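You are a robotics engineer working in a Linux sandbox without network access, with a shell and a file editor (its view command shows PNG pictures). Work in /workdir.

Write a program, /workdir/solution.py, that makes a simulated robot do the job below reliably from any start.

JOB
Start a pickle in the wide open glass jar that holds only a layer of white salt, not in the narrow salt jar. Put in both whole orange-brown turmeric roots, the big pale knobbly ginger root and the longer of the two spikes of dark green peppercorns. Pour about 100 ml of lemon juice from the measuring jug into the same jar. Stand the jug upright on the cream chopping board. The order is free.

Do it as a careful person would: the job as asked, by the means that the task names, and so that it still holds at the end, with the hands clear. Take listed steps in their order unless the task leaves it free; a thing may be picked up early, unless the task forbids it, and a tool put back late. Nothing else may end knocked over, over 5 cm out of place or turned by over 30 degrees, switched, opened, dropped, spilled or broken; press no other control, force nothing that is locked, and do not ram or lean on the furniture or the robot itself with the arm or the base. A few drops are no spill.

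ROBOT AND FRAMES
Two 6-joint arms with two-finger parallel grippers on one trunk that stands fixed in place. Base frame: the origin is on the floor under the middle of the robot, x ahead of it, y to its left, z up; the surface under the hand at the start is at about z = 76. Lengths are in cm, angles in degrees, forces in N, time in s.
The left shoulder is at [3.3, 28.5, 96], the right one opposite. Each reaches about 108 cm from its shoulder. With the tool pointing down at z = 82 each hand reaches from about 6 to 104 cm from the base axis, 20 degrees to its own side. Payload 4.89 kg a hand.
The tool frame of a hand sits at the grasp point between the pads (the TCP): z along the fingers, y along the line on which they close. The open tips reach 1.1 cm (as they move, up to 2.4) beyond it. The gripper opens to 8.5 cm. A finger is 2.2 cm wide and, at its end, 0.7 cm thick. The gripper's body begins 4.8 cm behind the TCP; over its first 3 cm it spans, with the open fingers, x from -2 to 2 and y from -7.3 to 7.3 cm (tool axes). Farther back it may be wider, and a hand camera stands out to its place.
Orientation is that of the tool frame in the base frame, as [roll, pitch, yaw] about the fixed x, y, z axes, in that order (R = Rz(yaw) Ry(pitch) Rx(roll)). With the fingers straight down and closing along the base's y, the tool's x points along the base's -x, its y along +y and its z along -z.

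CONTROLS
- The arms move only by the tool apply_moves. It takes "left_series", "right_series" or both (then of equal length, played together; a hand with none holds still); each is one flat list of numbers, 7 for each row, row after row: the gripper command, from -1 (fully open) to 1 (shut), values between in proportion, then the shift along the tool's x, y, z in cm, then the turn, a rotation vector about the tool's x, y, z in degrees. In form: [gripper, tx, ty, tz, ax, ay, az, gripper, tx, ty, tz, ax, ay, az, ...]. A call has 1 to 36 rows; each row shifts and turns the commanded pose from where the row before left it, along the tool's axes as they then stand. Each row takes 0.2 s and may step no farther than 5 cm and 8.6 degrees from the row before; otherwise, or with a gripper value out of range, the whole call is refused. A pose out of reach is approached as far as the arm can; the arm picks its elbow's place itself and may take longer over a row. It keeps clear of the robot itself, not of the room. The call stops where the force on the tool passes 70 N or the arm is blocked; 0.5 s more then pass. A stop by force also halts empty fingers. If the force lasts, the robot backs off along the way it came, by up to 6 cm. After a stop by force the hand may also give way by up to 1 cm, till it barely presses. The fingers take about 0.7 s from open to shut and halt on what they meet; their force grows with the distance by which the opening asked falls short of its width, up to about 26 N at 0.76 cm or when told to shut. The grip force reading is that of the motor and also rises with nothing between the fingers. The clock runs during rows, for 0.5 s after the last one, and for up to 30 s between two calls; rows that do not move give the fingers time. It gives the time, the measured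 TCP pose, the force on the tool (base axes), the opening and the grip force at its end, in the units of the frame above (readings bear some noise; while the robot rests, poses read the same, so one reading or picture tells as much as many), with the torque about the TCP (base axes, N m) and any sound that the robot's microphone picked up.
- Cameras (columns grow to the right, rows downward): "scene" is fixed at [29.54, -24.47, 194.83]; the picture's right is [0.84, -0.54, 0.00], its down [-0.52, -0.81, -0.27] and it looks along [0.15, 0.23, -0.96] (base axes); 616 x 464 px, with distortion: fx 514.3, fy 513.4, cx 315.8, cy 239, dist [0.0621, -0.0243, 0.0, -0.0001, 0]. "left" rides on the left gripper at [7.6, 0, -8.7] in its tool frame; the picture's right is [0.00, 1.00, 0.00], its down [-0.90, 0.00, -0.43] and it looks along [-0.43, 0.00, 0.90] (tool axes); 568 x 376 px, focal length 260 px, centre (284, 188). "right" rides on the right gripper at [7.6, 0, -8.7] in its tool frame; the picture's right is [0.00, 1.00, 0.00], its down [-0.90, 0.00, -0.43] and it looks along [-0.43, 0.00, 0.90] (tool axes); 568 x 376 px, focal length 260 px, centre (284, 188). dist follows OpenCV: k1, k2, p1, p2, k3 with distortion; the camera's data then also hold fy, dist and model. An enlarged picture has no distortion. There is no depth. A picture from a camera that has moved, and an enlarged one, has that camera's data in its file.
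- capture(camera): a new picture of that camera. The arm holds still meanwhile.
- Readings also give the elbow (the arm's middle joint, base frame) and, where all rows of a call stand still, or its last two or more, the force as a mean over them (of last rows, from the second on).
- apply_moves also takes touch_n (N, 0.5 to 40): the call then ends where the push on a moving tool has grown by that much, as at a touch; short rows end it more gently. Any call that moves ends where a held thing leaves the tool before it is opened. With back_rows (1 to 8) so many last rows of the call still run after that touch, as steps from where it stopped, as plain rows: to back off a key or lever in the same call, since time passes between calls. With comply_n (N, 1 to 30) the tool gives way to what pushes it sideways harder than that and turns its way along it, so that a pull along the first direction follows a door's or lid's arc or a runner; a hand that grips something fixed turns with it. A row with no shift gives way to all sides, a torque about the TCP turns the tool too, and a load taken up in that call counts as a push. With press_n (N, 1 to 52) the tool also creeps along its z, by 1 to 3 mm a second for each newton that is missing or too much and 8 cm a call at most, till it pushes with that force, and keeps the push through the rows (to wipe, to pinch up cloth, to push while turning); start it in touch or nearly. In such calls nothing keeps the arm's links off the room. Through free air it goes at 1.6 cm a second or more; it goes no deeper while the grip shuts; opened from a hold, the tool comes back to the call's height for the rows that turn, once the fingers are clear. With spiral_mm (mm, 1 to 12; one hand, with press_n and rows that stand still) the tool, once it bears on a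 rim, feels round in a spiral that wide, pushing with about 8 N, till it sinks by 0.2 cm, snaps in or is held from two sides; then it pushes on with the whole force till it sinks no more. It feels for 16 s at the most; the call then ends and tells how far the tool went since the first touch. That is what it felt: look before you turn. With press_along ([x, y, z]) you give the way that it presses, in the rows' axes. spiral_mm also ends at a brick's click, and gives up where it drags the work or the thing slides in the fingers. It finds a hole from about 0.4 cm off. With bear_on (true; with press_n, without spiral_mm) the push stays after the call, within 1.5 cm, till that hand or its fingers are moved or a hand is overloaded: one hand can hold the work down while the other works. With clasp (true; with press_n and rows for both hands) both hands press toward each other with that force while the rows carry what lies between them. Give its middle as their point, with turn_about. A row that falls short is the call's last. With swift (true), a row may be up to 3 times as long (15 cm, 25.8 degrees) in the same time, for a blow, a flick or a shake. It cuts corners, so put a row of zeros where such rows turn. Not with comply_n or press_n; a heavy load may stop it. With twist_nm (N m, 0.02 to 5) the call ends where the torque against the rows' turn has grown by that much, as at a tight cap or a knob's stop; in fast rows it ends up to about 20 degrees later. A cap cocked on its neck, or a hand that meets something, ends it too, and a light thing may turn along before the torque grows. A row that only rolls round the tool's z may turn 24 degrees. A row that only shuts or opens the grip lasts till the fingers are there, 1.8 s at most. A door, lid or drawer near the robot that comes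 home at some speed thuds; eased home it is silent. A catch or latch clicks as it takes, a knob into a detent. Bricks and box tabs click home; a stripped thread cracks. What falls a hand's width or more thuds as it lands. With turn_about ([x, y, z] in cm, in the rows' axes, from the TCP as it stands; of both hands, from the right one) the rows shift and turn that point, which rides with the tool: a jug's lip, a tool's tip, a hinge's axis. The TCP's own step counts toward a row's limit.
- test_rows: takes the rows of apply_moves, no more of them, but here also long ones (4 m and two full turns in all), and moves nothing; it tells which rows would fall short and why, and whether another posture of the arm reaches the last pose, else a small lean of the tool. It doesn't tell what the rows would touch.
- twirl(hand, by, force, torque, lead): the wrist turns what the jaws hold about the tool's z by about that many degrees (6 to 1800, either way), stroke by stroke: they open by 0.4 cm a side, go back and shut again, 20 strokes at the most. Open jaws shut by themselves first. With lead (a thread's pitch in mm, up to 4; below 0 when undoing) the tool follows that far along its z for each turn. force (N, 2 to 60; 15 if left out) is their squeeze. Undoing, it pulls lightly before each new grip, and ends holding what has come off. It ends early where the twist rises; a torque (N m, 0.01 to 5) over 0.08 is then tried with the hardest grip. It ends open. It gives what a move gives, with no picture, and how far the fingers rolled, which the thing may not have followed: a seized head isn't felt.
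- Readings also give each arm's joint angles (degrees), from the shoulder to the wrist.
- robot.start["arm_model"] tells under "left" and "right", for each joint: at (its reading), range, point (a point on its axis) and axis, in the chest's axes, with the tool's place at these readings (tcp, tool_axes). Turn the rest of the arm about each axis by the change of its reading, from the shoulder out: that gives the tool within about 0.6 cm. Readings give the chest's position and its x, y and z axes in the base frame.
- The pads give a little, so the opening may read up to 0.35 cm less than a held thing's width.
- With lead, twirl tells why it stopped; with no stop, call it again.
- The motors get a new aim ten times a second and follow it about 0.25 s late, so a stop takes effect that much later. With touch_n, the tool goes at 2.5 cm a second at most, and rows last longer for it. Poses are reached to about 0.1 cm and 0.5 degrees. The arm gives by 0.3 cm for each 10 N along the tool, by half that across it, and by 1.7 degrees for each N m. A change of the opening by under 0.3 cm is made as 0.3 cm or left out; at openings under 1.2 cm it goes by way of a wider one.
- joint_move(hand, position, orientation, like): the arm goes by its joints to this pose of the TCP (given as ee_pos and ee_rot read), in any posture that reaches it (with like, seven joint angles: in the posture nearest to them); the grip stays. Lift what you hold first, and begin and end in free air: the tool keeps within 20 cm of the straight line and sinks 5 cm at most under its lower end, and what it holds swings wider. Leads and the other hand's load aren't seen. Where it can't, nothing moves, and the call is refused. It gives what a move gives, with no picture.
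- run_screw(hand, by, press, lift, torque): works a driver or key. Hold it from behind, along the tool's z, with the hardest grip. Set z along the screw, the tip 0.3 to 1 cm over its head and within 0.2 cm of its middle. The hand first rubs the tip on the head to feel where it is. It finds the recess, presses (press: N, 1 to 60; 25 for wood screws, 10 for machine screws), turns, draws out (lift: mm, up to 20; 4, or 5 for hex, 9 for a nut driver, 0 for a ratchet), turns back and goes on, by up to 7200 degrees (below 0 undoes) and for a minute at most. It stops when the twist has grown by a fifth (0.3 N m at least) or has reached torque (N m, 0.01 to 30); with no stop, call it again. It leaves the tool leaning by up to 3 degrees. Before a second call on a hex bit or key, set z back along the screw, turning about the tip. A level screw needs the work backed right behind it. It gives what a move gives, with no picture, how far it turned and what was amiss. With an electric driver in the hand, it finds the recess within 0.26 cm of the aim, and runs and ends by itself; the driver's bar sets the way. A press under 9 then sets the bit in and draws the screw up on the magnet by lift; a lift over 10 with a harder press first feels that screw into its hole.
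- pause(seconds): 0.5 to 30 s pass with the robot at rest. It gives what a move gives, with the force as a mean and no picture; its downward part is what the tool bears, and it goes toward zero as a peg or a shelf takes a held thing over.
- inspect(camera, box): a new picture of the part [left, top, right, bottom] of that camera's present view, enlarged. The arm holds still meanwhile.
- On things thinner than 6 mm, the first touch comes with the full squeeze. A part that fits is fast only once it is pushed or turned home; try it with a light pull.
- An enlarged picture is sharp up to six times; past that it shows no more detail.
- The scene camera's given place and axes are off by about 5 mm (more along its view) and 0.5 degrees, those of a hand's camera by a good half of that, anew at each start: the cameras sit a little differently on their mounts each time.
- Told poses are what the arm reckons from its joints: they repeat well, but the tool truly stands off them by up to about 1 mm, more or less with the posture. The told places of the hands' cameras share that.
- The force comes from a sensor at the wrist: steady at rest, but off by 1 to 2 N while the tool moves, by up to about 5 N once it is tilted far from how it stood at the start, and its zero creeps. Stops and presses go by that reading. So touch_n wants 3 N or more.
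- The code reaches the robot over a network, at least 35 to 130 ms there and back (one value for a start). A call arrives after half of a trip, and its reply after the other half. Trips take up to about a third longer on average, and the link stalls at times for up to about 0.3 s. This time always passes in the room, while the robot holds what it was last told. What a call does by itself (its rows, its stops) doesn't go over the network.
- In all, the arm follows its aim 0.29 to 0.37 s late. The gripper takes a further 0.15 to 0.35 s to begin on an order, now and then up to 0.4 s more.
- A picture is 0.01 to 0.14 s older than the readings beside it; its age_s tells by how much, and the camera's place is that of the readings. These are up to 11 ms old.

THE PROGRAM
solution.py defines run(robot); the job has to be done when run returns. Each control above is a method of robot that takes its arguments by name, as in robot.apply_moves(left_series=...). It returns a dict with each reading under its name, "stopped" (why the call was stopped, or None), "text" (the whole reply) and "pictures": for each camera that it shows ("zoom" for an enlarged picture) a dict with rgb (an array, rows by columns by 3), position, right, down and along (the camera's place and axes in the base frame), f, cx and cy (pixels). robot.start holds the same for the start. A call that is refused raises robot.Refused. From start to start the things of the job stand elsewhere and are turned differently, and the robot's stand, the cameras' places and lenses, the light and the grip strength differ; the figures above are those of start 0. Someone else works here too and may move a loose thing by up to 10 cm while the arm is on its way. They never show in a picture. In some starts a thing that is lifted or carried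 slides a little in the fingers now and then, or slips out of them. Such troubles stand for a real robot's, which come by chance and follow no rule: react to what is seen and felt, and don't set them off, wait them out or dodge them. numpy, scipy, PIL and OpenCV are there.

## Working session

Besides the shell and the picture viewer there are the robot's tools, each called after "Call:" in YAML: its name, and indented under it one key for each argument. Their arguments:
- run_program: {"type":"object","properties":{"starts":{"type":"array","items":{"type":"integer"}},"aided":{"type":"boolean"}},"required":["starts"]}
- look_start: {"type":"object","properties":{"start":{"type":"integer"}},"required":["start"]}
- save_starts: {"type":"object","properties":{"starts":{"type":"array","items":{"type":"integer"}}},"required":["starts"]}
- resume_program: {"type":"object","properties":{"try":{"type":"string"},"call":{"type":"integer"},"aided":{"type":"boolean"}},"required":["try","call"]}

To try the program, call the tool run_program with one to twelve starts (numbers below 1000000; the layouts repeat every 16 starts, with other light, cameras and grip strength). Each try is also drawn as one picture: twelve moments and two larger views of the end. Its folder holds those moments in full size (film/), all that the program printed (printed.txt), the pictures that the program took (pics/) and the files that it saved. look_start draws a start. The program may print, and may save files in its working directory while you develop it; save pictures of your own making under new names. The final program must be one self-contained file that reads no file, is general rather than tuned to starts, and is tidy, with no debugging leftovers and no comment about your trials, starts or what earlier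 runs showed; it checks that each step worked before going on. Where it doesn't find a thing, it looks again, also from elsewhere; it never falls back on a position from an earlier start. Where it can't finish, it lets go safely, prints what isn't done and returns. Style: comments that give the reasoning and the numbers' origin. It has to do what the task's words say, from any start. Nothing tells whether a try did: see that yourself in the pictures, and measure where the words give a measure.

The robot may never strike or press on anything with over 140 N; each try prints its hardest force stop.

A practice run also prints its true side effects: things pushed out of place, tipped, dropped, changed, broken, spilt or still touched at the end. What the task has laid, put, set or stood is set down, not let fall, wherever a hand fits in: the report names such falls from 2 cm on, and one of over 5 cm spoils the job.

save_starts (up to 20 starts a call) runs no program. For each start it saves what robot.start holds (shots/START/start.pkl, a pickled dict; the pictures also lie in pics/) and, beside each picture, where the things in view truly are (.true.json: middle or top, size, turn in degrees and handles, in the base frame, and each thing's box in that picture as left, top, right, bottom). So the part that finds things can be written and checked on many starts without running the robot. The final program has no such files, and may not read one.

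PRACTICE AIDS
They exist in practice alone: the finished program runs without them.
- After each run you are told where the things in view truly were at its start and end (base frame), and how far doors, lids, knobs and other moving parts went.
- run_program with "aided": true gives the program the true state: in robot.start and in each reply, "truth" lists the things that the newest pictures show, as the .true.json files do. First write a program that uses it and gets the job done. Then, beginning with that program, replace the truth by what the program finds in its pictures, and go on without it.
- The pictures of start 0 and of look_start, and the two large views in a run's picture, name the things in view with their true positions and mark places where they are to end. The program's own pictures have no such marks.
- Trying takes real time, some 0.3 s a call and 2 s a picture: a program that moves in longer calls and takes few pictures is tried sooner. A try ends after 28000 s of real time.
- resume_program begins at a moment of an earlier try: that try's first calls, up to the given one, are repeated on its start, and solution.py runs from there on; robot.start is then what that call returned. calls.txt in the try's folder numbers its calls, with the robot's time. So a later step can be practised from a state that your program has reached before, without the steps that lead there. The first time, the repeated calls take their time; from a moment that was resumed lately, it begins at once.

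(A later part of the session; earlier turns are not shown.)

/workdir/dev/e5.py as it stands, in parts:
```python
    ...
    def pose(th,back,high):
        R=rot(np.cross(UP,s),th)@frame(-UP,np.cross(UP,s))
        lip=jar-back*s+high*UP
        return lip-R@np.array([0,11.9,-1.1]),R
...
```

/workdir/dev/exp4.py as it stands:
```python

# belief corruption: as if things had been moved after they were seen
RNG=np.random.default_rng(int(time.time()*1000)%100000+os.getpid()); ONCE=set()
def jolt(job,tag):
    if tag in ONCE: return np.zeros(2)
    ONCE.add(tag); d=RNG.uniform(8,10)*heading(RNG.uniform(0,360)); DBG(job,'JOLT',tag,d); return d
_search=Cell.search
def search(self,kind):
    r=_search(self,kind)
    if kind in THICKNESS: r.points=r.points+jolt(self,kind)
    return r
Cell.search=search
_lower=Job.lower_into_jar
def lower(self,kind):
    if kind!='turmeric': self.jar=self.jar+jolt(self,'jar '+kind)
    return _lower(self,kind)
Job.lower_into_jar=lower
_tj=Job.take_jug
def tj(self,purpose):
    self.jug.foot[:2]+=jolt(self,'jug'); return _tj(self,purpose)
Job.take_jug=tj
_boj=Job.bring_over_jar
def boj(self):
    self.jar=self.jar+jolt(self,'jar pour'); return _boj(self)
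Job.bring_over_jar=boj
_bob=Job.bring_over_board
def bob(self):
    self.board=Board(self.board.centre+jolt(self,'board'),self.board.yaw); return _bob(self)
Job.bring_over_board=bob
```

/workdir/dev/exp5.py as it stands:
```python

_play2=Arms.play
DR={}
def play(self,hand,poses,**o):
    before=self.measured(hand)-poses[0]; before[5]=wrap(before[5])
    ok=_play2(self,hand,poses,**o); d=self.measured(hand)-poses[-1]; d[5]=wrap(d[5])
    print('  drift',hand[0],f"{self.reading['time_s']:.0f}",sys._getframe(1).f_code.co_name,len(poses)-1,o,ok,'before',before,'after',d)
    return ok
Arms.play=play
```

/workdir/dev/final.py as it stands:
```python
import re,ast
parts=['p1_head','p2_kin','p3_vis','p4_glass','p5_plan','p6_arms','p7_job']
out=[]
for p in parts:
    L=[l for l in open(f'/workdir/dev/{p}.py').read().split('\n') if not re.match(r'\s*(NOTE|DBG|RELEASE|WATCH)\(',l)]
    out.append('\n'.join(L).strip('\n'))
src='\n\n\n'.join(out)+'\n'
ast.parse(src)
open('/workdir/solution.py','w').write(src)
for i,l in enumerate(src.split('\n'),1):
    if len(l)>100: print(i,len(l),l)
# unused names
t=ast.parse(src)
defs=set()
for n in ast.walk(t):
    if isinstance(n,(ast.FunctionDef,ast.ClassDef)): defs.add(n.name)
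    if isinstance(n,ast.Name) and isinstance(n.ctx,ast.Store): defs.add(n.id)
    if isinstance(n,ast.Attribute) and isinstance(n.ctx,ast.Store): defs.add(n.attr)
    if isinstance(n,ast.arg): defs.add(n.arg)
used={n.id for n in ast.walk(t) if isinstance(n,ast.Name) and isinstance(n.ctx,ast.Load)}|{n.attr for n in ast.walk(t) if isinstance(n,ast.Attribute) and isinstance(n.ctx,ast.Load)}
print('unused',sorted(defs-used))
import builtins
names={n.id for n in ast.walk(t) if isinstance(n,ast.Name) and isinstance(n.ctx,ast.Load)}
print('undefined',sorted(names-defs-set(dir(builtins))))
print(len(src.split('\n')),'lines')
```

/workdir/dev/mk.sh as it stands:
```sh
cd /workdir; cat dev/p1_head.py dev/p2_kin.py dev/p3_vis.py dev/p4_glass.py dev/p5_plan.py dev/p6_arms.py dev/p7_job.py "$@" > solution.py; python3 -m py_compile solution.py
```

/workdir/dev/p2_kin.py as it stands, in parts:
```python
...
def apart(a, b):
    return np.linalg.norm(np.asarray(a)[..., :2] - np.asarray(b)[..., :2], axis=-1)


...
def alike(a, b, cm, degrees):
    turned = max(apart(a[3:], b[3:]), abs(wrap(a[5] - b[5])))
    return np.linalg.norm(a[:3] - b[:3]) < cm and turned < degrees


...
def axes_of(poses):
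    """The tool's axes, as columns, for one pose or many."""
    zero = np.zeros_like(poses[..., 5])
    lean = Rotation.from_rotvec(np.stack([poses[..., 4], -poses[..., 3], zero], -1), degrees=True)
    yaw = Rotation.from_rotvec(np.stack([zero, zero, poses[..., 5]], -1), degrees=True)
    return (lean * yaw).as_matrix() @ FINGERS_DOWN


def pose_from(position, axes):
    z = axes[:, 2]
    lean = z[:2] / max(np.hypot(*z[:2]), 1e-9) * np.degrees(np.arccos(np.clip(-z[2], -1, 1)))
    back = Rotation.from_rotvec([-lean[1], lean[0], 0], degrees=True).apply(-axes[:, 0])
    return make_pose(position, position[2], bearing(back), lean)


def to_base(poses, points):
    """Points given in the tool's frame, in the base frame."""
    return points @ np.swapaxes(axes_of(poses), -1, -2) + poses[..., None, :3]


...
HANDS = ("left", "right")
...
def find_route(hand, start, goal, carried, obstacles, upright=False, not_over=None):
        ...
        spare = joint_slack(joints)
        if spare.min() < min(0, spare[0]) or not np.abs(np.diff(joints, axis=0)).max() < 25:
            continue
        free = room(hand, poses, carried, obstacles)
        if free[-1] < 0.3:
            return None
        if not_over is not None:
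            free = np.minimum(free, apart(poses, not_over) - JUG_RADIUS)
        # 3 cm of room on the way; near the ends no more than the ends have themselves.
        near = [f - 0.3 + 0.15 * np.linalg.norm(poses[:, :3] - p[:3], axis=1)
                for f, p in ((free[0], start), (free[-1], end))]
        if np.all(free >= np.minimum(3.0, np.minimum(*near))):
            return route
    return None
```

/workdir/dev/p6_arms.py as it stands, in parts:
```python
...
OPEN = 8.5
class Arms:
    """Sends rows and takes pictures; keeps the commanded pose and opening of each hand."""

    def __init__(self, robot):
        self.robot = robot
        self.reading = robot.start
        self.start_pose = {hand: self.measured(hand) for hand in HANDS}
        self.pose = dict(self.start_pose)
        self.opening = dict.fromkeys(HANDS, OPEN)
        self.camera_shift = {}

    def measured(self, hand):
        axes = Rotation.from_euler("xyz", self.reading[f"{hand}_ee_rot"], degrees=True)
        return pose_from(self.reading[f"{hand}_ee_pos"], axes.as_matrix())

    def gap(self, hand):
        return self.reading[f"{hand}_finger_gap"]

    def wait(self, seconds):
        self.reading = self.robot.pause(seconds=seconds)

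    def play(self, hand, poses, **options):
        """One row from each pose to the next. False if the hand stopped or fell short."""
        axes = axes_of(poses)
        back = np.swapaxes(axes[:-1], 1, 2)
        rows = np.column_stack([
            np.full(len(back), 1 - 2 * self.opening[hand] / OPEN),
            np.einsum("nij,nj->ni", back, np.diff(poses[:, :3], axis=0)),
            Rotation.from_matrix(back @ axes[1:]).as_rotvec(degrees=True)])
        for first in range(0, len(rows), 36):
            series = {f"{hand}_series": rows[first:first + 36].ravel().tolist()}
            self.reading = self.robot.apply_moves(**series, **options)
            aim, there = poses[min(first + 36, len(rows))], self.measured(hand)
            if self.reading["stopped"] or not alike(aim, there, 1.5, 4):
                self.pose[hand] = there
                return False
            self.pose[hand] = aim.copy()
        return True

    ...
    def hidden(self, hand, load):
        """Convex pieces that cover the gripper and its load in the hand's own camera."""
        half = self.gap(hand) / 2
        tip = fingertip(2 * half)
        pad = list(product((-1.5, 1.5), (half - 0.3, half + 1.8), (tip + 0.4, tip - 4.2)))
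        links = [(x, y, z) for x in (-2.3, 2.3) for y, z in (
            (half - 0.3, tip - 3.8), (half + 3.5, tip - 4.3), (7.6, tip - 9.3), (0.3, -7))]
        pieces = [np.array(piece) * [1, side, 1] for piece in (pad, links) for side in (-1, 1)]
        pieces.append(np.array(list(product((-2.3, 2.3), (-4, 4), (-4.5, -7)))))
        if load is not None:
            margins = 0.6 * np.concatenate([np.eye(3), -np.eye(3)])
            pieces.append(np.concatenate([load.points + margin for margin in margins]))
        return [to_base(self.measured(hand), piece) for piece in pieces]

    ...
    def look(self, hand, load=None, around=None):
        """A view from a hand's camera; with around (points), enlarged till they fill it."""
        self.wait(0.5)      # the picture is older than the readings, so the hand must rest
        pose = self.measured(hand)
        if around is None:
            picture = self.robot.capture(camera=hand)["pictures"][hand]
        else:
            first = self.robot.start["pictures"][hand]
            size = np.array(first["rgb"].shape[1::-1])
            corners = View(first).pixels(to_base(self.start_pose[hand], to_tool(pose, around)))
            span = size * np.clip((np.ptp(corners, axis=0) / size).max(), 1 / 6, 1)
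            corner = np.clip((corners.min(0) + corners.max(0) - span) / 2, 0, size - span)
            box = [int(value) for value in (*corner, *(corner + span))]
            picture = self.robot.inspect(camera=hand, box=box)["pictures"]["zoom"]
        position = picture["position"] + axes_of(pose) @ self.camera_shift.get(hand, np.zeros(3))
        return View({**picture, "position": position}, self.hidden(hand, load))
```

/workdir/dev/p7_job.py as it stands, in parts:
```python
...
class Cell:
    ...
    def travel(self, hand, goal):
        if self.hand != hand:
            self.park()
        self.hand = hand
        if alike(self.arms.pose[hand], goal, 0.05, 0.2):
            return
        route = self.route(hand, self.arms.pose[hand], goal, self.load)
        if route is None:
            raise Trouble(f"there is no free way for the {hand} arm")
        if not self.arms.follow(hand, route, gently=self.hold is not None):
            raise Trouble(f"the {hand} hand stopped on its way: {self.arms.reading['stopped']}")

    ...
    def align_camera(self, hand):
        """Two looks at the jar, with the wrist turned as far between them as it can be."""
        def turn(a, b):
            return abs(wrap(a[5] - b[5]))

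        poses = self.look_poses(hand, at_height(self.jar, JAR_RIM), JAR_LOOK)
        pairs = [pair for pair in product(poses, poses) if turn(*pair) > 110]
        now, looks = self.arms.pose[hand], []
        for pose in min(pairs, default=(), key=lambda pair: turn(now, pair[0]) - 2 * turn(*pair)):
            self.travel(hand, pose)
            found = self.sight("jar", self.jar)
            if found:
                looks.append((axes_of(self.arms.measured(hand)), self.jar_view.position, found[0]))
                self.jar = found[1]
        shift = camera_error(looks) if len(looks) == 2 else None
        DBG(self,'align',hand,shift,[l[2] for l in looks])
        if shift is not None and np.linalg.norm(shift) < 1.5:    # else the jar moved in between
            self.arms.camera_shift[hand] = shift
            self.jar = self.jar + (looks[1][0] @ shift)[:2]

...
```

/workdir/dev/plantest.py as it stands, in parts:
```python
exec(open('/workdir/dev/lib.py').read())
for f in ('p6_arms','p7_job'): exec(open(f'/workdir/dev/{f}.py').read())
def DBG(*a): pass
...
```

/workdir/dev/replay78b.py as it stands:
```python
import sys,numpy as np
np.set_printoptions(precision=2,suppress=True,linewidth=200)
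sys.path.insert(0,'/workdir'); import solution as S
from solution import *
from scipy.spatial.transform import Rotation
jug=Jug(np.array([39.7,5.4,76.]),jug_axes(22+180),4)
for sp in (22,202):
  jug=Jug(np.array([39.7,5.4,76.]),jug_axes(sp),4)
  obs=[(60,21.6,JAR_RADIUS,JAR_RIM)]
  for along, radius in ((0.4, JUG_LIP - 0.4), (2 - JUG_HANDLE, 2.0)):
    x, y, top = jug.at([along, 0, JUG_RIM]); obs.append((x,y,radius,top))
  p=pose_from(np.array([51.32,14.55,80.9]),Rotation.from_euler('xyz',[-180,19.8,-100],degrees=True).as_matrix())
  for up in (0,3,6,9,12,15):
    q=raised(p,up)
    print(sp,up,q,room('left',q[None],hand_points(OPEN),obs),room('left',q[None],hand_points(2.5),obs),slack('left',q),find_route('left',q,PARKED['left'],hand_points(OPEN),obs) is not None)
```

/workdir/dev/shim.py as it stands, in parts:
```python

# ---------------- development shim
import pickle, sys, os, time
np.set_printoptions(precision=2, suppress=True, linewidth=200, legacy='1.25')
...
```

```bash
cd /workdir && d=$(ls -d runs/*_start78 | tail -1); echo $d; grep -E "drift|Trouble|pick|Done" $d/log.txt | sed 's/before//; s/after/->/; s/  */ /g' | cut -c1-140 | head -150
```

```text
runs/030_start78
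 drift l 3 follow 11 {} True [0. 0. 0. 0. 0. 0.] -> [-0.04 -0.03 0.02 0.1 -0.2 -0. ]
 drift r 6 follow 9 {} True [0. 0. 0.01 0. 0. 0. ] -> [0.02 0.03 0.02 0.1 0. 0.1 ]
 drift l 10 follow 11 {} True [-0.01 -0.04 0. -0. -0. 0. ] -> [ 0.1 -0.03 0.06 -0. -0. 0. ]
 drift l 14 follow 3 {} True [ 0.1 -0.03 0.06 -0. -0. 0. ] -> [ 0.03 -0.02 0.14 -0. 0. 0.1 ]
 drift l 20 follow 23 {} True [ 0.04 -0.02 0.14 -0. 0. 0.1 ] -> [ 0.05 -0.03 0.14 0.07 -0.19 -0.1 ]
 drift l 27 follow 21 {} True [ 0.04 -0.04 0.13 0.03 -0.09 0. ] -> [ 0.07 0.01 0.15 0.4 -0.1 -0.2 ]
 drift r 31 follow 20 {} True [ 0.01 0.03 0.02 0. -0.1 0.1 ] -> [-0.15 0.08 0.02 0.2 -0.1 0.1 ]
 drift r 38 follow 23 {} True [-0.12 0.09 -0.02 0.1 0. 0.1 ] -> [-0.05 0.13 -0.05 0. -0.3 0.3 ]
 drift r 42 follow 7 {} True [-0.07 0.12 -0.04 0. -0.3 0.2 ] -> [-0.07 -0.02 -0.07 0.2 0. 0.2 ]
 drift r 45 follow 5 {} True [-0.03 0.01 -0.06 0.1 -0.1 0.2 ] -> [ 0.03 0.02 -0.08 -0. 0.1 0.2 ]
 drift r 53 follow 23 {} True [ 0.03 0.06 -0.07 0.1 -0.2 0.2 ] -> [0.12 0. 0.05 0. 0.2 0. ]
 drift l 58 follow 20 {} True [ 0.07 -0.02 0.14 0.3 -0.1 -0.2 ] -> [-0.04 -0.06 0.17 0. -0. -0.2 ]
[59] pick turmeric left [ 36.79 -13.52 78.5 0. -0. -80. ] 1.48
 drift l 61 line 2 {} True [-0. -0.05 0.17 0.1 -0. -0.1 ] -> [ 0.01 0.04 0.14 0.1 0.02 -0.2 ]
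 drift l 66 line 19 {'touch_n': 5} True [ 0.01 0.04 0.14 0.1 0.02 -0.2 ] -> [ 0.03 -0.06 0.23 -0. 0. -0.3 ]
 drift l 67 set_fingers 2 {} True [ 0.03 -0.06 0.23 -0. 0. -0.3 ] -> [ 0.03 -0.06 0.22 -0. 0. -0.3 ]
 drift l 68 line 2 {} True [ 0.03 -0.06 0.22 -0. 0. -0.3 ] -> [ 0.04 -0.06 0.22 -0. -0. -0.3 ]
 drift l 70 line 6 {} True [ 0.04 -0.06 0.22 -0. -0. -0.3 ] -> [ 0.03 -0.05 0.24 -0. -0. -0.3 ]
 drift l 74 follow 12 {} True [ 0.03 -0.05 0.24 -0. -0. -0.3 ] -> [ 0.08 -0.07 0.26 0.09 0.05 -0.2 ]
 drift l 76 follow 2 {} True [ 0.07 -0.07 0.25 0.14 -0.04 -0.2 ] -> [ 0.09 -0.06 0.32 -0.21 -0.03 -0.09]
 drift l 80 line 15 {'touch_n': 4} True [ 0.09 -0.06 0.32 -0.21 -0.03 -0.09] -> [ 0.1 -0.07 0.34 -0.2 -0.06 -0.19]
 drift l 82 set_fingers 2 {} True [ 0.1 -0.07 0.34 -0.2 -0.06 -0.19] -> [ 0.1 -0.07 0.29 -0.25 0.03 -0.17]
 drift l 83 line 4 {} True [ 0.1 -0.07 0.29 -0.25 0.03 -0.17] -> [ 0.12 -0.05 0.35 -0.06 -0.1 -0.2 ]
 drift l 85 set_fingers 2 {} True [ 0.12 -0.05 0.35 -0.06 -0.1 -0.2 ] -> [ 0.12 -0.05 0.35 -0.11 -0.01 -0.19]
 drift l 86 follow 2 {} True [ 0.12 -0.05 0.35 -0.11 -0.01 -0.19] -> [ 0.13 -0.08 0.35 0.26 0.15 -0.2 ]
 drift l 91 follow 12 {} True [ 0.13 -0.07 0.36 0.04 0.14 -0.2 ] -> [ 0.07 -0.06 0.39 0.25 0.2 -0.1 ]
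 drift l 95 follow 3 {} True [ 0.09 -0.04 0.38 0.22 -0.03 -0.1 ] -> [ 0.05 -0.05 0.43 -0. 0.2 0.1 ]
[96] pick turmeric left [ 43.69 -28.06 78.5 -0. -0. -180. ] 1.44
 drift l 99 line 1 {} True [ 0.05 -0.06 0.4 0.1 0.2 0.2 ] -> [ 0.08 -0.05 0.43 0.1 0.2 0.2 ]
 drift l 103 line 19 {'touch_n': 5} True [ 0.08 -0.05 0.43 0.1 0.2 0.2 ] -> [ 0.09 -0.09 0.48 0.1 0.2 0.2 ]
 drift l 105 set_fingers 2 {} True [ 0.09 -0.09 0.48 0.1 0.2 0.2 ] -> [ 0.1 -0.09 0.47 0.1 0.2 0.2 ]
 drift l 106 line 2 {} True [ 0.1 -0.09 0.47 0.1 0.2 0.2 ] -> [ 0.09 -0.06 0.47 0.1 0.2 0.2 ]
 drift l 108 line 6 {} True [ 0.09 -0.06 0.47 0.1 0.2 0.2 ] -> [ 0.07 -0.06 0.46 0.1 0.2 0.2 ]
 drift l 112 follow 14 {} True [ 0.07 -0.06 0.46 0.1 0.2 0.2 ] -> [0.09 0.02 0.51 0.12 0.19 0. ]
 drift l 115 follow 4 {} True [ 0.1 -0.03 0.49 0.12 0.19 -0.1 ] -> [ 0.09 -0.01 0.5 0.15 0.15 -0.07]
 drift l 119 line 16 {'touch_n': 4} True [ 0.09 -0.01 0.5 0.15 0.15 -0.07] -> [ 0.04 -0.07 0.56 0.15 0.15 -0.07]
 drift l 120 set_fingers 2 {} True [ 0.04 -0.07 0.56 0.15 0.15 -0.07] -> [ 0.04 -0.07 0.56 0.15 0.15 -0.07]
 drift l 122 line 4 {} True [ 0.04 -0.07 0.56 0.15 0.15 -0.07] -> [ 0.05 -0.05 0.54 0.15 0.15 -0.07]
 drift l 124 set_fingers 2 {} True [ 0.05 -0.05 0.54 0.15 0.15 -0.07] -> [ 0.06 -0.05 0.54 0.15 0.15 -0.07]
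 drift l 126 follow 4 {} True [ 0.06 -0.05 0.54 0.15 0.15 -0.07] -> [ 0.06 -0.12 0.54 0.21 0.24 -0.2 ]
 drift l 130 follow 9 {} True [ 0.07 -0.11 0.54 0.12 0.19 -0.2 ] -> [ 0. -0.12 0.51 -0.14 0.13 -0.1 ]
 drift l 137 follow 22 {} True [ 0.01 -0.07 0.54 -0.11 0.03 -0.1 ] -> [ 0.08 -0.04 0.51 0.3 -0.2 -0.2 ]
 drift r 142 follow 20 {} True [ 0.11 0.04 0.07 -0. 0.1 0.1 ] -> [ 0.07 0.13 0.03 -0.08 -0.06 -0.1 ]
[143] pick spike right [ 87.86 -11.48 79.3 -0. -0. -140. ] 1.01
 drift r 146 line 1 {} True [ 0.07 0.1 0.05 0. -0. -0.1 ] -> [ 0.09 0.03 0.03 0. -0. -0.1 ]
 drift r 150 line 19 {'touch_n': 5} True [ 0.09 0.03 0.03 0. -0. -0.1 ] -> [ 0.1 0.07 0.11 0. 0. -0.1 ]
 drift r 152 set_fingers 2 {} True [ 0.1 0.07 0.11 0. 0. -0.1 ] -> [ 0.1 0.07 0.1 0. 0. -0.1 ]
 drift r 153 line 2 {} True [ 0.1 0.07 0.1 0. 0. -0.1 ] -> [ 0.12 0.06 0.17 0.08 0.06 -0.1 ]
 drift r 155 line 6 {} True [ 0.12 0.06 0.17 0.08 0.06 -0.1 ] -> [ 0.05 0.06 0.13 0. -0. -0.1 ]
 drift r 165 follow 42 {} True [ 0.05 0.06 0.13 0. -0. -0.1 ] -> [0.05 0.01 0.15 0.3 0. 0.1 ]
 drift r 169 follow 8 {} True [ 0.05 -0. 0.13 0.2 0. 0.1 ] -> [-0.02 0.08 0.14 -0. 0. 0. ]
 drift r 174 line 18 {'touch_n': 4} True [-0.02 0.08 0.14 -0. 0. 0. ] -> [ 0.12 0.02 0.21 0.1 0.02 -0.04]
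 drift r 175 set_fingers 2 {} True [ 0.12 0.02 0.21 0.1 0.02 -0.04] -> [ 0.12 0.02 0.21 0.1 0.02 -0.04]
 drift r 177 line 5 {} True [ 0.12 0.02 0.21 0.1 0.02 -0.04] -> [ 0.15 0.03 0.14 -0. 0.12 0.06]
 drift r 179 set_fingers 2 {} True [ 0.15 0.03 0.14 -0. 0.12 0.06] -> [ 0.15 0.03 0.18 0.1 0.02 -0.04]
 drift r 181 follow 8 {} True [ 0.15 0.03 0.18 0.1 0.02 -0.04] -> [ 0.2 0.02 0.14 0.1 0.2 -0.1 ]
 drift r 185 follow 5 {} True [ 0.19 0.02 0.14 0.1 0.1 -0.1 ] -> [ 0.2 0.02 0.18 0.1 0.2 -0.1 ]
 drift r 192 follow 23 {} True [ 0.2 0.04 0.18 0. 0.1 -0.1 ] -> [ 0.17 0.04 0.26 0.1 -0. -0.1 ]
 drift l 197 follow 19 {} True [ 0.11 -0.04 0.55 0.2 -0.2 -0.3 ] -> [ 0.06 -0.14 0.61 -0.22 -0.05 0.1 ]
[198] pick ginger left [ 65.03 1.31 78.44 -0. 0. 130. ] 2.96
 drift l 201 line 1 {} True [ 0.06 -0.11 0.58 -0.08 -0.06 0.1 ] -> [ 0.03 -0.11 0.57 -0.08 -0.06 0.1 ]
 drift l 206 line 19 {'touch_n': 5} True [ 0.03 -0.11 0.57 -0.08 -0.06 0.1 ] -> [ 0.07 -0.13 0.68 -0.08 -0.06 0.1 ]
 drift l 207 set_fingers 2 {} True [ 0.07 -0.13 0.68 -0.08 -0.06 0.1 ] -> [ 0.07 -0.18 0.79 -0.23 -0.19 0.1 ]
 drift l 208 line 2 {} True [ 0.07 -0.18 0.79 -0.23 -0.19 0.1 ] -> [ 0.03 -0.12 0.63 -0.15 -0.13 0.1 ]
 drift l 210 line 6 {} True [ 0.03 -0.12 0.63 -0.15 -0.13 0.1 ] -> [ 0.01 -0.13 0.66 -0.08 -0.06 0.1 ]
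Trouble: the ginger turned in the fingers.
 drift l 214 line 18 {'touch_n': 4} False [ 0.01 -0.13 0.66 -0.08 -0.06 0.1 ] -> [ 0.07 -0.17 1.67 -0.08 -0.06 0.1 ]
 drift l 216 set_fingers 2 {} True [0. 0. 0. 0. 0. 0.] -> [0. 0.01 0.03 0. 0. 0. ]
 drift l 218 line 5 {} True [0. 0.01 0.03 0. 0. 0. ] -> [-0.02 0.09 0.01 0. 0. 0. ]
 drift l 222 follow 18 {} True [-0.02 0.09 0.01 0. 0. 0. ] -> [ 0.06 0.03 0.05 0.3 -0.2 -0.1 ]
 drift l 227 follow 11 {} True [ 0.06 0.03 0.05 0.3 -0.2 -0.1 ] -> [ 0.04 0.2 0.13 -0. -0.1 0. ]
 drift l 231 follow 7 {} True [ 0.04 0.2 0.13 -0. -0.1 0. ] -> [ 0.11 0.16 -0.02 -0. -0.1 0. ]
 drift l 236 follow 6 {} True [ 0.12 0.16 -0.02 -0. -0.1 0. ] -> [ 0.04 0.04 0.09 -0. -0.1 0. ]
 drift l 241 follow 14 {} True [ 0.04 0.04 0.09 -0. -0.1 0. ] -> [ 0.06 0.01 0.07 0.09 0.03 -0.2 ]
[242] pick ginger left [ 64.36 1.29 78.43 -0. 0. 100. ] 3.01
 drift l 245 line 2 {} True [ 0.07 0.02 0.1 0.13 -0.06 -0.3 ] -> [ 0.02 0.08 0.12 0.12 -0.08 -0.2 ]
 drift l 249 line 19 {'touch_n': 5} True [ 0.02 0.08 0.12 0.12 -0.08 -0.2 ] -> [ 0.03 0.04 0.19 0.1 0.02 -0.2 ]
 drift l 251 set_fingers 2 {} True [ 0.03 0.04 0.19 0.1 0.02 -0.2 ] -> [ 0.03 0.03 0.21 0.1 0.02 -0.1 ]
 drift l 252 line 2 {} True [ 0.03 0.03 0.21 0.1 0.02 -0.1 ] -> [ 0.04 0.03 0.13 0.12 -0.08 -0.2 ]
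 drift l 254 line 6 {} True [ 0.04 0.03 0.13 0.12 -0.08 -0.2 ] -> [ 0.02 0.04 0.17 0.12 -0.08 -0.2 ]
 drift l 259 follow 19 {} True [ 0.02 0.04 0.17 0.12 -0.08 -0.2 ] -> [ 0.06 0.03 0.17 -0.04 0.14 -0.1 ]
 drift l 264 follow 9 {} True [ 0.05 0.04 0.2 0.05 0.09 -0.1 ] -> [ 0.06 0.13 0.21 0.38 0.26 -0.12]
 drift l 269 line 23 {'touch_n': 4} True [ 0.06 0.13 0.21 0.38 0.26 -0.12] -> [ 0.17 0.07 0.23 0.38 0.26 -0.12]
 drift l 271 set_fingers 2 {} True [ 0.17 0.07 0.23 0.38 0.26 -0.12] -> [ 0.17 0.07 0.23 0.38 0.26 -0.12]
 drift l 273 line 6 {} True [ 0.17 0.07 0.23 0.38 0.26 -0.12] -> [ 0.17 0.06 0.16 0.47 0.21 -0.12]
 drift l 274 set_fingers 2 {} True [ 0.17 0.06 0.16 0.47 0.21 -0.12] -> [ 0.17 0.04 0.27 0.47 0.21 -0.12]
 drift l 277 follow 9 {} True [ 0.17 0.04 0.27 0.47 0.21 -0.12] -> [ 0.2 0.07 0.24 -0.14 -0.04 0.1 ]
 drift l 281 follow 7 {} True [ 0.19 0.06 0.24 -0. -0. 0.1 ] -> [ 0.11 0.07 0.14 -0.09 0.2 0.2 ]
 drift l 283 follow 1 {} True [ 0.14 0.1 0.15 -0.22 0.05 0.2 ] -> [ 0.19 0.13 0.14 -0.22 0.05 0.2 ]
 drift l 287 follow 4 {} True [ 0.19 0.13 0.14 -0.22 0.05 0.2 ] -> [ 0.15 0.04 0.13 -0.15 -0.17 0. ]
 drift l 289 line 1 {} True [ 0.16 0.04 0.12 -0.05 -0.14 0.1 ] -> [ 0.16 0.09 0.14 -0.05 -0.14 0.1 ]
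 drift l 293 line 15 {'touch_n': 5} True [ 0.16 0.09 0.14 -0.05 -0.14 0.1 ] -> [ 0.17 0.08 0.07 -0.09 -0.04 0.11]
 drift l 295 set_fingers 2 {} True [ 0.17 0.08 0.07 -0.09 -0.04 0.11] -> [0.19 0.11 0.12 0.09 0.03 0.11]
 drift l 298 <genexpr> 11 {} True [0.19 0.11 0.12 0.09 0.03 0.11] -> [ 0.21 0.11 0.06 0.17 -0.15 0.1 ]
 drift l 303 <genexpr> 19 {} True [ 0.21 0.11 0.06 0.17 -0.15 0.1 ] -> [ 0.19 0.07 0.12 0.2 -0.21 0.19]
 drift l 307 <genexpr> 11 {} True [ 0.19 0.07 0.13 0.2 -0.21 0.19] -> [ 0.18 0.05 0.13 0.2 -0.21 0.19]
Trouble: the fingers are not flat on the jug's handle and wall.
 drift l 314 <genexpr> 30 {} True [ 0.18 0.05 0.13 0.2 -0.21 0.19] -> [ 0.23 0.12 0.12 0.02 0.23 -0.09]
 drift l 319 line 27 {'touch_n': 4} False [ 0.23 0.12 0.12 0.02 0.23 -0.09] -> [ 0.25 0.13 1.15 0.02 0.23 -0.09]
 drift l 321 set_fingers 2 {} True [0. 0. 0. 0. 0. 0.] -> [0. 0. 0. 0. 0. 0.]
 drift l 322 set_fingers 2 {} True [0. 0. 0. 0. 0. 0.] -> [0. 0. 0. 0. 0. 0.]
 drift l 324 set_fingers 2 {} True [0. 0. 0. 0. 0. 0.] -> [0. 0. 0. 0. 0. 0.]
 drift l 326 line 7 {} True [0. 0. 0. 0. 0. 0.] -> [-0.02 0.02 0.02 0.02 0.23 -0.09]
 drift l 327 line 1 {} True [-0.02 0.02 0.02 0.02 0.23 -0.09] -> [-0.03 0.04 -0.08 0.3 -0.2 -0.1 ]
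 drift l 330 follow 14 {} True [-0.03 0.04 -0.08 0.3 -0.2 -0.1 ] -> [-0.17 0.1 -0.19 0.2 -0.2 0.2 ]
 drift l 334 follow 11 {} True [-0.17 0.1 -0.19 0.2 -0.2 0.2 ] -> [-0.13 0.08 -0.04 -0. 0. 0.2 ]
 drift l 338 follow 7 {} True [-0.12 0.12 -0.02 0.1 -0.1 0.2 ] -> [-0.08 0.09 -0.05 0.2 0. 0.2 ]
 drift l 340 follow 1 {} True [-0.03 0.12 -0.04 0.1 -0.1 0.2 ] -> [-0.01 0.06 -0.06 0.1 -0.1 0.2 ]
 drift l 347 follow 10 {} True [-0.02 0.06 -0.06 0.1 -0.1 0.2 ] -> [-0.04 0.08 -0.07 0.07 -0.19 0.12]
 drift l 349 line 1 {} True [-0.05 0.08 -0.05 0.08 -0.2 0.22] -> [-0.02 0.01 -0.06 0.08 -0.2 0.22]
 drift l 353 line 15 {'touch_n': 5} True [-0.02 0.01 -0.06 0.08 -0.2 0.22] -> [-0.03 0.06 -0.07 0.08 -0.2 0.22]
 drift l 354 set_fingers 2 {} True [-0.03 0.06 -0.07 0.08 -0.2 0.22] -> [-0.01 0.08 -0.05 -0.07 -0.37 0.32]
 drift l 357 <genexpr> 11 {} True [-0.01 0.08 -0.05 -0.07 -0.37 0.32] -> [ 0.02 0.1 -0.12 0.45 -0.06 0.22]
 drift l 362 <genexpr> 19 {} True [ 0.02 0.1 -0.12 0.45 -0.06 0.22] -> [-0.02 0.15 -0.02 0.1 -0.3 -0.01]
 drift l 368 <genexpr> 17 {} True [-0.02 0.14 -0.05 0.1 -0.3 -0.01] -> [ 0.05 0.13 -0.03 0.1 -0.3 -0.01]
 drift l 372 tip 16 {} True [ 0.05 0.13 -0.03 0.1 -0.3 -0.01] -> [-0.11 0.12 -0.06 0.01 0.09 -0.03]
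 drift l 380 tip 36 {} True [-0.11 0.12 -0.06 0.01 0.09 -0.03] -> [-0.09 0.15 -0.02 0.51 -0. 0. ]
 drift l 385 tip 20 {} True [-0.09 0.15 -0.02 0.51 -0. 0. ] -> [-0.05 0.11 0.01 0.4 -0.11 0.1 ]
 drift l 392 <genexpr> 32 {} True [-0.05 0.11 0.01 0.4 -0.11 0.1 ] -> [ 0.03 0.1 0.08 0.21 0.01 -0.21]
 drift l 396 <genexpr> 11 {} True [ 0.02 0.1 0.08 0.21 0.01 -0.21] -> [ 0.03 0.14 0.08 0.21 0.01 -0.21]
 drift l 401 line 27 {'touch_n': 4} False [ 0.03 0.14 0.08 0.21 0.01 -0.21] -> [ 0.02 0.19 1.41 0.55 -0.38 -0.21]
 drift l 402 set_fingers 2 {} True [0. 0. 0. 0. 0. 0.] -> [ 0.03 -0.02 -0.04 -0.34 0.38 0. ]
 drift l 404 set_fingers 2 {} True [ 0.03 -0.02 -0.04 -0.34 0.38 0. ] -> [ 0.02 -0.02 -0.04 -0.34 0.38 0. ]
 drift l 406 set_fingers 2 {} True [ 0.02 -0.02 -0.04 -0.34 0.38 0. ] -> [ 0.02 -0.02 -0.04 -0.34 0.38 0. ]
 drift l 408 line 7 {} True [ 0.02 -0.02 -0.04 -0.34 0.38 0. ] -> [ 0.07 -0.03 -0.07 -0.01 0.46 0.29]
 drift l 409 follow 3 {} True [ 0.07 -0.03 -0.07 -0.01 0.46 0.29] -> [ 0.05 -0.06 -0.13 -0.29 0.45 0.33]
 drift l 412 follow 1 {} True [ 0.04 -0.06 -0.08 -0.24 0.37 0.43] -> [ 0.1 -0.07 -0.02 -0.22 0.26 0.42]
 drift l 415 follow 3 {} True [ 0.1 -0.07 -0.03 -0.25 0.36 0.43] -> [ 0.08 -0.05 -0.04 -0.17 0.36 0.37]
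 drift l 418 line 1 {} True [ 0.06 -0.05 -0.03 -0.23 0.45 0.27] -> [ 0.09 -0.03 -0.03 -0.22 0.45 0.37]
 drift l 421 line 15 {'touch_n': 5} True [ 0.09 -0.03 -0.03 -0.22 0.45 0.37] -> [ 0.06 -0.01 -0.1 -0.23 0.45 0.27]
 drift l 424 set_fingers 2 {} True [ 0.06 -0.01 -0.1 -0.23 0.45 0.27] -> [ 0.04 -0.05 -0.04 -0.14 0.5 0.37]
 drift l 427 <genexpr> 11 {} True [ 0.04 -0.05 -0.04 -0.14 0.5 0.37] -> [ 0.02 0. -0.08 0.1 0.28 0.37]
 drift l 434 <genexpr> 32 {} True [ 0.02 0. -0.08 0.1 0.28 0.37] -> [ 0.04 -0.16 0.06 -0.2 0.09 0.2 ]
 drift l 439 <genexpr> 11 {} True [ 0.03 -0.19 0.07 -0.3 0.19 0.21] -> [ 0.02 -0.1 0.05 -0.3 0.19 0.21]
 drift l 443 tip 16 {} True [ 0.02 -0.1 0.05 -0.3 0.19 0.21] -> [-0.04 -0.1 0.05 -0.55 0.46 0.19]
 drift l 446 tip 12 {} True [-0.04 -0.1 0.05 -0.55 0.46 0.19] -> [-0.03 -0.11 0.04 -0.25 0.3 0.26]
 drift l 450 tip 20 {} True [-0.03 -0.11 0.04 -0.25 0.3 0.26] -> [ 0. -0.13 0.01 -0.1 0.19 0.21]
 drift l 458 <genexpr> 32 {} True [ 0. -0.13 0.01 -0.1 0.19 0.21] -> [ 0.03 0.01 -0.11 -0.4 -0.12 -0.09]
 drift l 462 <genexpr> 11 {} True [ 0.03 0.01 -0.11 -0.4 -0.12 -0.09] -> [ 0.13 -0.01 -0.08 0.04 0.14 -0. ]
 drift l 466 line 27 {'touch_n': 4} False [ 0.13 -0.01 -0.08 0.04 0.14 -0. ] -> [ 0.08 0.03 1.82 0.27 -0.07 -0.01]
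 drift l 468 set_fingers 2 {} True [0. 0. 0. 0. 0. 0.] -> [ 0. -0.01 0.01 -0.34 0.38 0. ]
 drift l 469 set_fingers 2 {} True [ 0. -0.01 0.01 -0.34 0.38 0. ] -> [ 0. -0.01 0.01 -0.34 0.38 0. ]
 drift l 471 set_fingers 2 {} True [ 0. -0.01 0.01 -0.34 0.38 0. ] -> [ 0. -0.01 0.01 -0.34 0.38 0. ]
 drift l 473 line 7 {} True [ 0. -0.01 0.01 -0.34 0.38 0. ] -> [ 0.04 0. -0.04 -0.06 0.31 -0. ]
 drift l 474 follow 3 {} True [ 0.04 0. -0.04 -0.06 0.31 -0. ] -> [ 0.09 -0.06 -0.11 -0.63 0.54 0.26]
 drift l 476 follow 1 {} True [ 0.1 -0.05 -0.07 -0.63 0.54 0.26] -> [ 0.11 -0.12 -0.05 -0.61 0.42 0.26]
 drift l 483 line 1 {} True [ 0.11 -0.11 -0.07 -0.65 0.52 0.26] -> [ 0.11 -0.11 -0.07 -0.65 0.52 0.26]
 drift l 488 follow 19 {} True [ 0.11 -0.11 -0.07 -0.65 0.52 0.26] -> [-0.11 -0.34 0.62 -0.2 0.2 0.4 ]
Done; 101 ml of juice were poured.
```

```bash
cd /workdir && cp -r dev dev_backup_027 && grep -n "measured(\|\.reading = \|\.pose\[.*\] = " dev/p*.py dev/shim.py dev/exp4.py | cut -c1-170 && python3 - <<'EOF'
def rep(f,a,b,n=1):
    p=f'dev/{f}.py'; s=open(p).read(); assert s.count(a)==n,(f,a,s.count(a)); open(p,'w').write(s.replace(a,b))
rep('p6_arms','''    """Sends rows and takes pictures; keeps the commanded pose and opening of each hand."""

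    def __init__(self, robot):
        self.robot = robot
        self.reading = robot.start
        self.start_pose = {hand: self.measured(hand) for hand in HANDS}
        self.pose = dict(self.start_pose)
        self.opening = dict.fromkeys(HANDS, OPEN)
        self.camera_shift = {}

    def measured(self, hand):
        axes = Rotation.from_euler("xyz", self.reading[f"{hand}_ee_rot"], degrees=True)
        return pose_from(self.reading[f"{hand}_ee_pos"], axes.as_matrix())
''','''    """Sends rows and takes pictures; keeps the pose and the asked opening of each hand."""

    def __init__(self, robot):
        self.robot = robot
        self.pose = {}
        self.read(robot.start)
        self.start_pose = dict(self.pose)
        self.opening = dict.fromkeys(HANDS, OPEN)
        self.camera_shift = {}

    def read(self, reading):
        """Rows are relative and each call ends up to 1 mm off its aim. Moves therefore begin
        at the measured pose, not at the last aim, or those errors would add up."""
        self.reading = reading
        for hand in HANDS:
            axes = Rotation.from_euler("xyz", reading[f"{hand}_ee_rot"], degrees=True)
            self.pose[hand] = pose_from(reading[f"{hand}_ee_pos"], axes.as_matrix())
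''')
rep('p6_arms','''        self.reading = self.robot.pause(seconds=seconds)''','''        self.read(self.robot.pause(seconds=seconds))''')
rep('p6_arms','''            self.reading = self.robot.apply_moves(**series, **options)
            aim, there = poses[min(first + 36, len(rows))], self.measured(hand)
            if self.reading["stopped"] or not alike(aim, there, 1.5, 4):
                self.pose[hand] = there
                return False
            self.pose[hand] = aim.copy()
''','''            self.read(self.robot.apply_moves(**series, **options))
            aim = poses[min(first + 36, len(rows))]
            if self.reading["stopped"] or not alike(aim, self.pose[hand], 1.5, 4):
                return False
''')
rep('p6_arms','to_base(self.measured(hand), piece)','to_base(self.pose[hand], piece)')
rep('p6_arms','pose = self.measured(hand)','pose = self.pose[hand]')
rep('p7_job','axes_of(self.arms.measured(hand))','axes_of(self.arms.pose[hand])')
rep('p7_job','alike(self.arms.pose[hand], goal, 0.05, 0.2)','alike(self.arms.pose[hand], goal, 0.2, 0.7)')
rep('p2_kin','''        # 3 cm of room on the way; near the ends no more than the ends have themselves.
        near = [f - 0.3 + 0.15 * np.linalg.norm(poses[:, :3] - p[:3], axis=1)
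                for f, p in ((free[0], start), (free[-1], end))]
''','''        # 3 cm of room on the way; near or above the ends no more than they have themselves.
        near = [f - 0.3 + 0.15 * apart(poses, p) for f, p in ((free[0], start), (free[-1], end))]
''')
s=open('dev/shim.py').read().replace('# ---------------- development shim','# ---------------- development shim\nArms.measured=lambda s,h: s.pose[h]'); open('dev/shim.py','w').write(s)
EOF
grep -n "arms.pose\|self.pose" dev/p7_job.py | cut -c1-150; python3 dev/final.py; python3 dev/replay78b.py | cut -c1-140 | head -4
```

```text
dev/p6_arms.py:13:        self.reading = robot.start
dev/p6_arms.py:14:        self.start_pose = {hand: self.measured(hand) for hand in HANDS}
dev/p6_arms.py:19:    def measured(self, hand):
dev/p6_arms.py:27:        self.reading = self.robot.pause(seconds=seconds)
dev/p6_arms.py:39:            self.reading = self.robot.apply_moves(**series, **options)
dev/p6_arms.py:40:            aim, there = poses[min(first + 36, len(rows))], self.measured(hand)
dev/p6_arms.py:42:                self.pose[hand] = there
dev/p6_arms.py:44:            self.pose[hand] = aim.copy()
dev/p6_arms.py:82:        return [to_base(self.measured(hand), piece) for piece in pieces]
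dev/p6_arms.py:90:        pose = self.measured(hand)
dev/p7_job.py:177:                looks.append((axes_of(self.arms.measured(hand)), self.jar_view.position, found[0]))
dev/pourtest.py:26:    pickle.dump(dict(pic=pic,hidden=A.hidden(hand,None),truth=LAST['truth'],camera=hand,pose=A.measured(hand),loaded=True,time=A.reading['time_s']),ope
dev/shim.py:10:    pickle.dump(dict(pic=v.camera,hidden=self.hidden(camera,load) if camera in HANDS else (),truth=LAST['truth'],camera=camera,pose=self.measured(camera) i
dev/shim.py:18:    t=TRUE('measuring jug'); p=job.arms.measured(job.hand)
dev/shim.py:31:    ok=_play(self,hand,poses,**o); m=self.measured(hand); d=m-poses[-1]; d[5]=wrap(d[5])
46:        return self.route(hand, self.arms.pose[hand], pose) and self.route(hand, pose, PARKED[hand])
52:        if alike(self.arms.pose[hand], goal, 0.2, 0.7):
54:        route = self.route(hand, self.arms.pose[hand], goal, self.load)
72:        options = [(np.hypot(*pose[3:5]) + 0.05 * abs(wrap(pose[5] - self.arms.pose[hand][5]))
172:        now, looks = self.arms.pose[hand], []
177:                looks.append((axes_of(self.arms.pose[hand]), self.jar_view.position, found[0]))
234:                                    self.arms.pose[self.hand][:2])
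244:            for pick in plan_picks(solid, some, self.arms.pose, obstacles)[:40]:
256:            if alike(arms.pose[pick.hand], pick.hover, 2.5, 25):
272:        if arms.pose[hand][2] > pick.grasp[2] + 0.5:
314:        DBG(self,'low',arms.gap(hand),arms.pose[hand][2]-low[2])
315:        inside = arms.pose[hand][2] < low[2] + 1.5
420:            way = self.choose_pour(self.hand, self.hold, self.arms.pose[self.hand])
431:        return self.arms.play(self.hand, np.array([self.arms.pose[self.hand], *poses]))
442:        axis = jug_in(self.arms.pose[self.hand], self.hold).axes[:, 2]
465:            way = self.choose_stand(self.hand, self.hold, self.arms.pose[self.hand])
482:        DBG(self,'set',touched,arms.pose[hand][2]-pose[2],arms.reading[hand+'_force'],INHAND(self))
483:        if not touched or not -0.5 < arms.pose[hand][2] - pose[2] < 2.5:
521:            if apart(arms.pose[hand], self.taken_from.grasp) > 1:
527:        low = to_base(arms.pose[hand], hand_points(OPEN))[:, 2].min()
528:        arms.line(hand, raised(arms.pose[hand], np.clip(JAR_RIM + 1 - low, 0, 9)))
unused ['_', 'run']
undefined ['Rotation', 'cv2', 'dataclass', 'least_squares', 'np', 'product', 'trouble']
1604 lines
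22 0 [51.32 14.55 80.9   3.44 19.5  80.  ] [1.38] [2.17] 42.91774544052612 True
22 3 [51.32 14.55 83.9   3.44 19.5  80.  ] [1.38] [2.27] 44.039280396865436 True
22 6 [51.32 14.55 86.9   3.44 19.5  80.  ] [1.38] [2.27] 45.48119576816569 True
22 9 [51.32 14.55 89.9   3.44 19.5  80.  ] [1.38] [2.27] 47.23567325566937 True
```

```bash
cd /workdir && grep -c "turned in" runs/026_start*/log.txt | tr '\n' ' '; sh dev/mk.sh dev/shim.py dev/exp5.py
```

```text
runs/026_start56/log.txt:0 runs/026_start57/log.txt:1 runs/026_start58/log.txt:0 runs/026_start59/log.txt:1 runs/026_start60/log.txt:1 runs/026_start61/log.txt:0 runs/026_start62/log.txt:1 runs/026_start63/log.txt:0 runs/026_start66/log.txt:0 runs/026_start67/log.txt:0 
```

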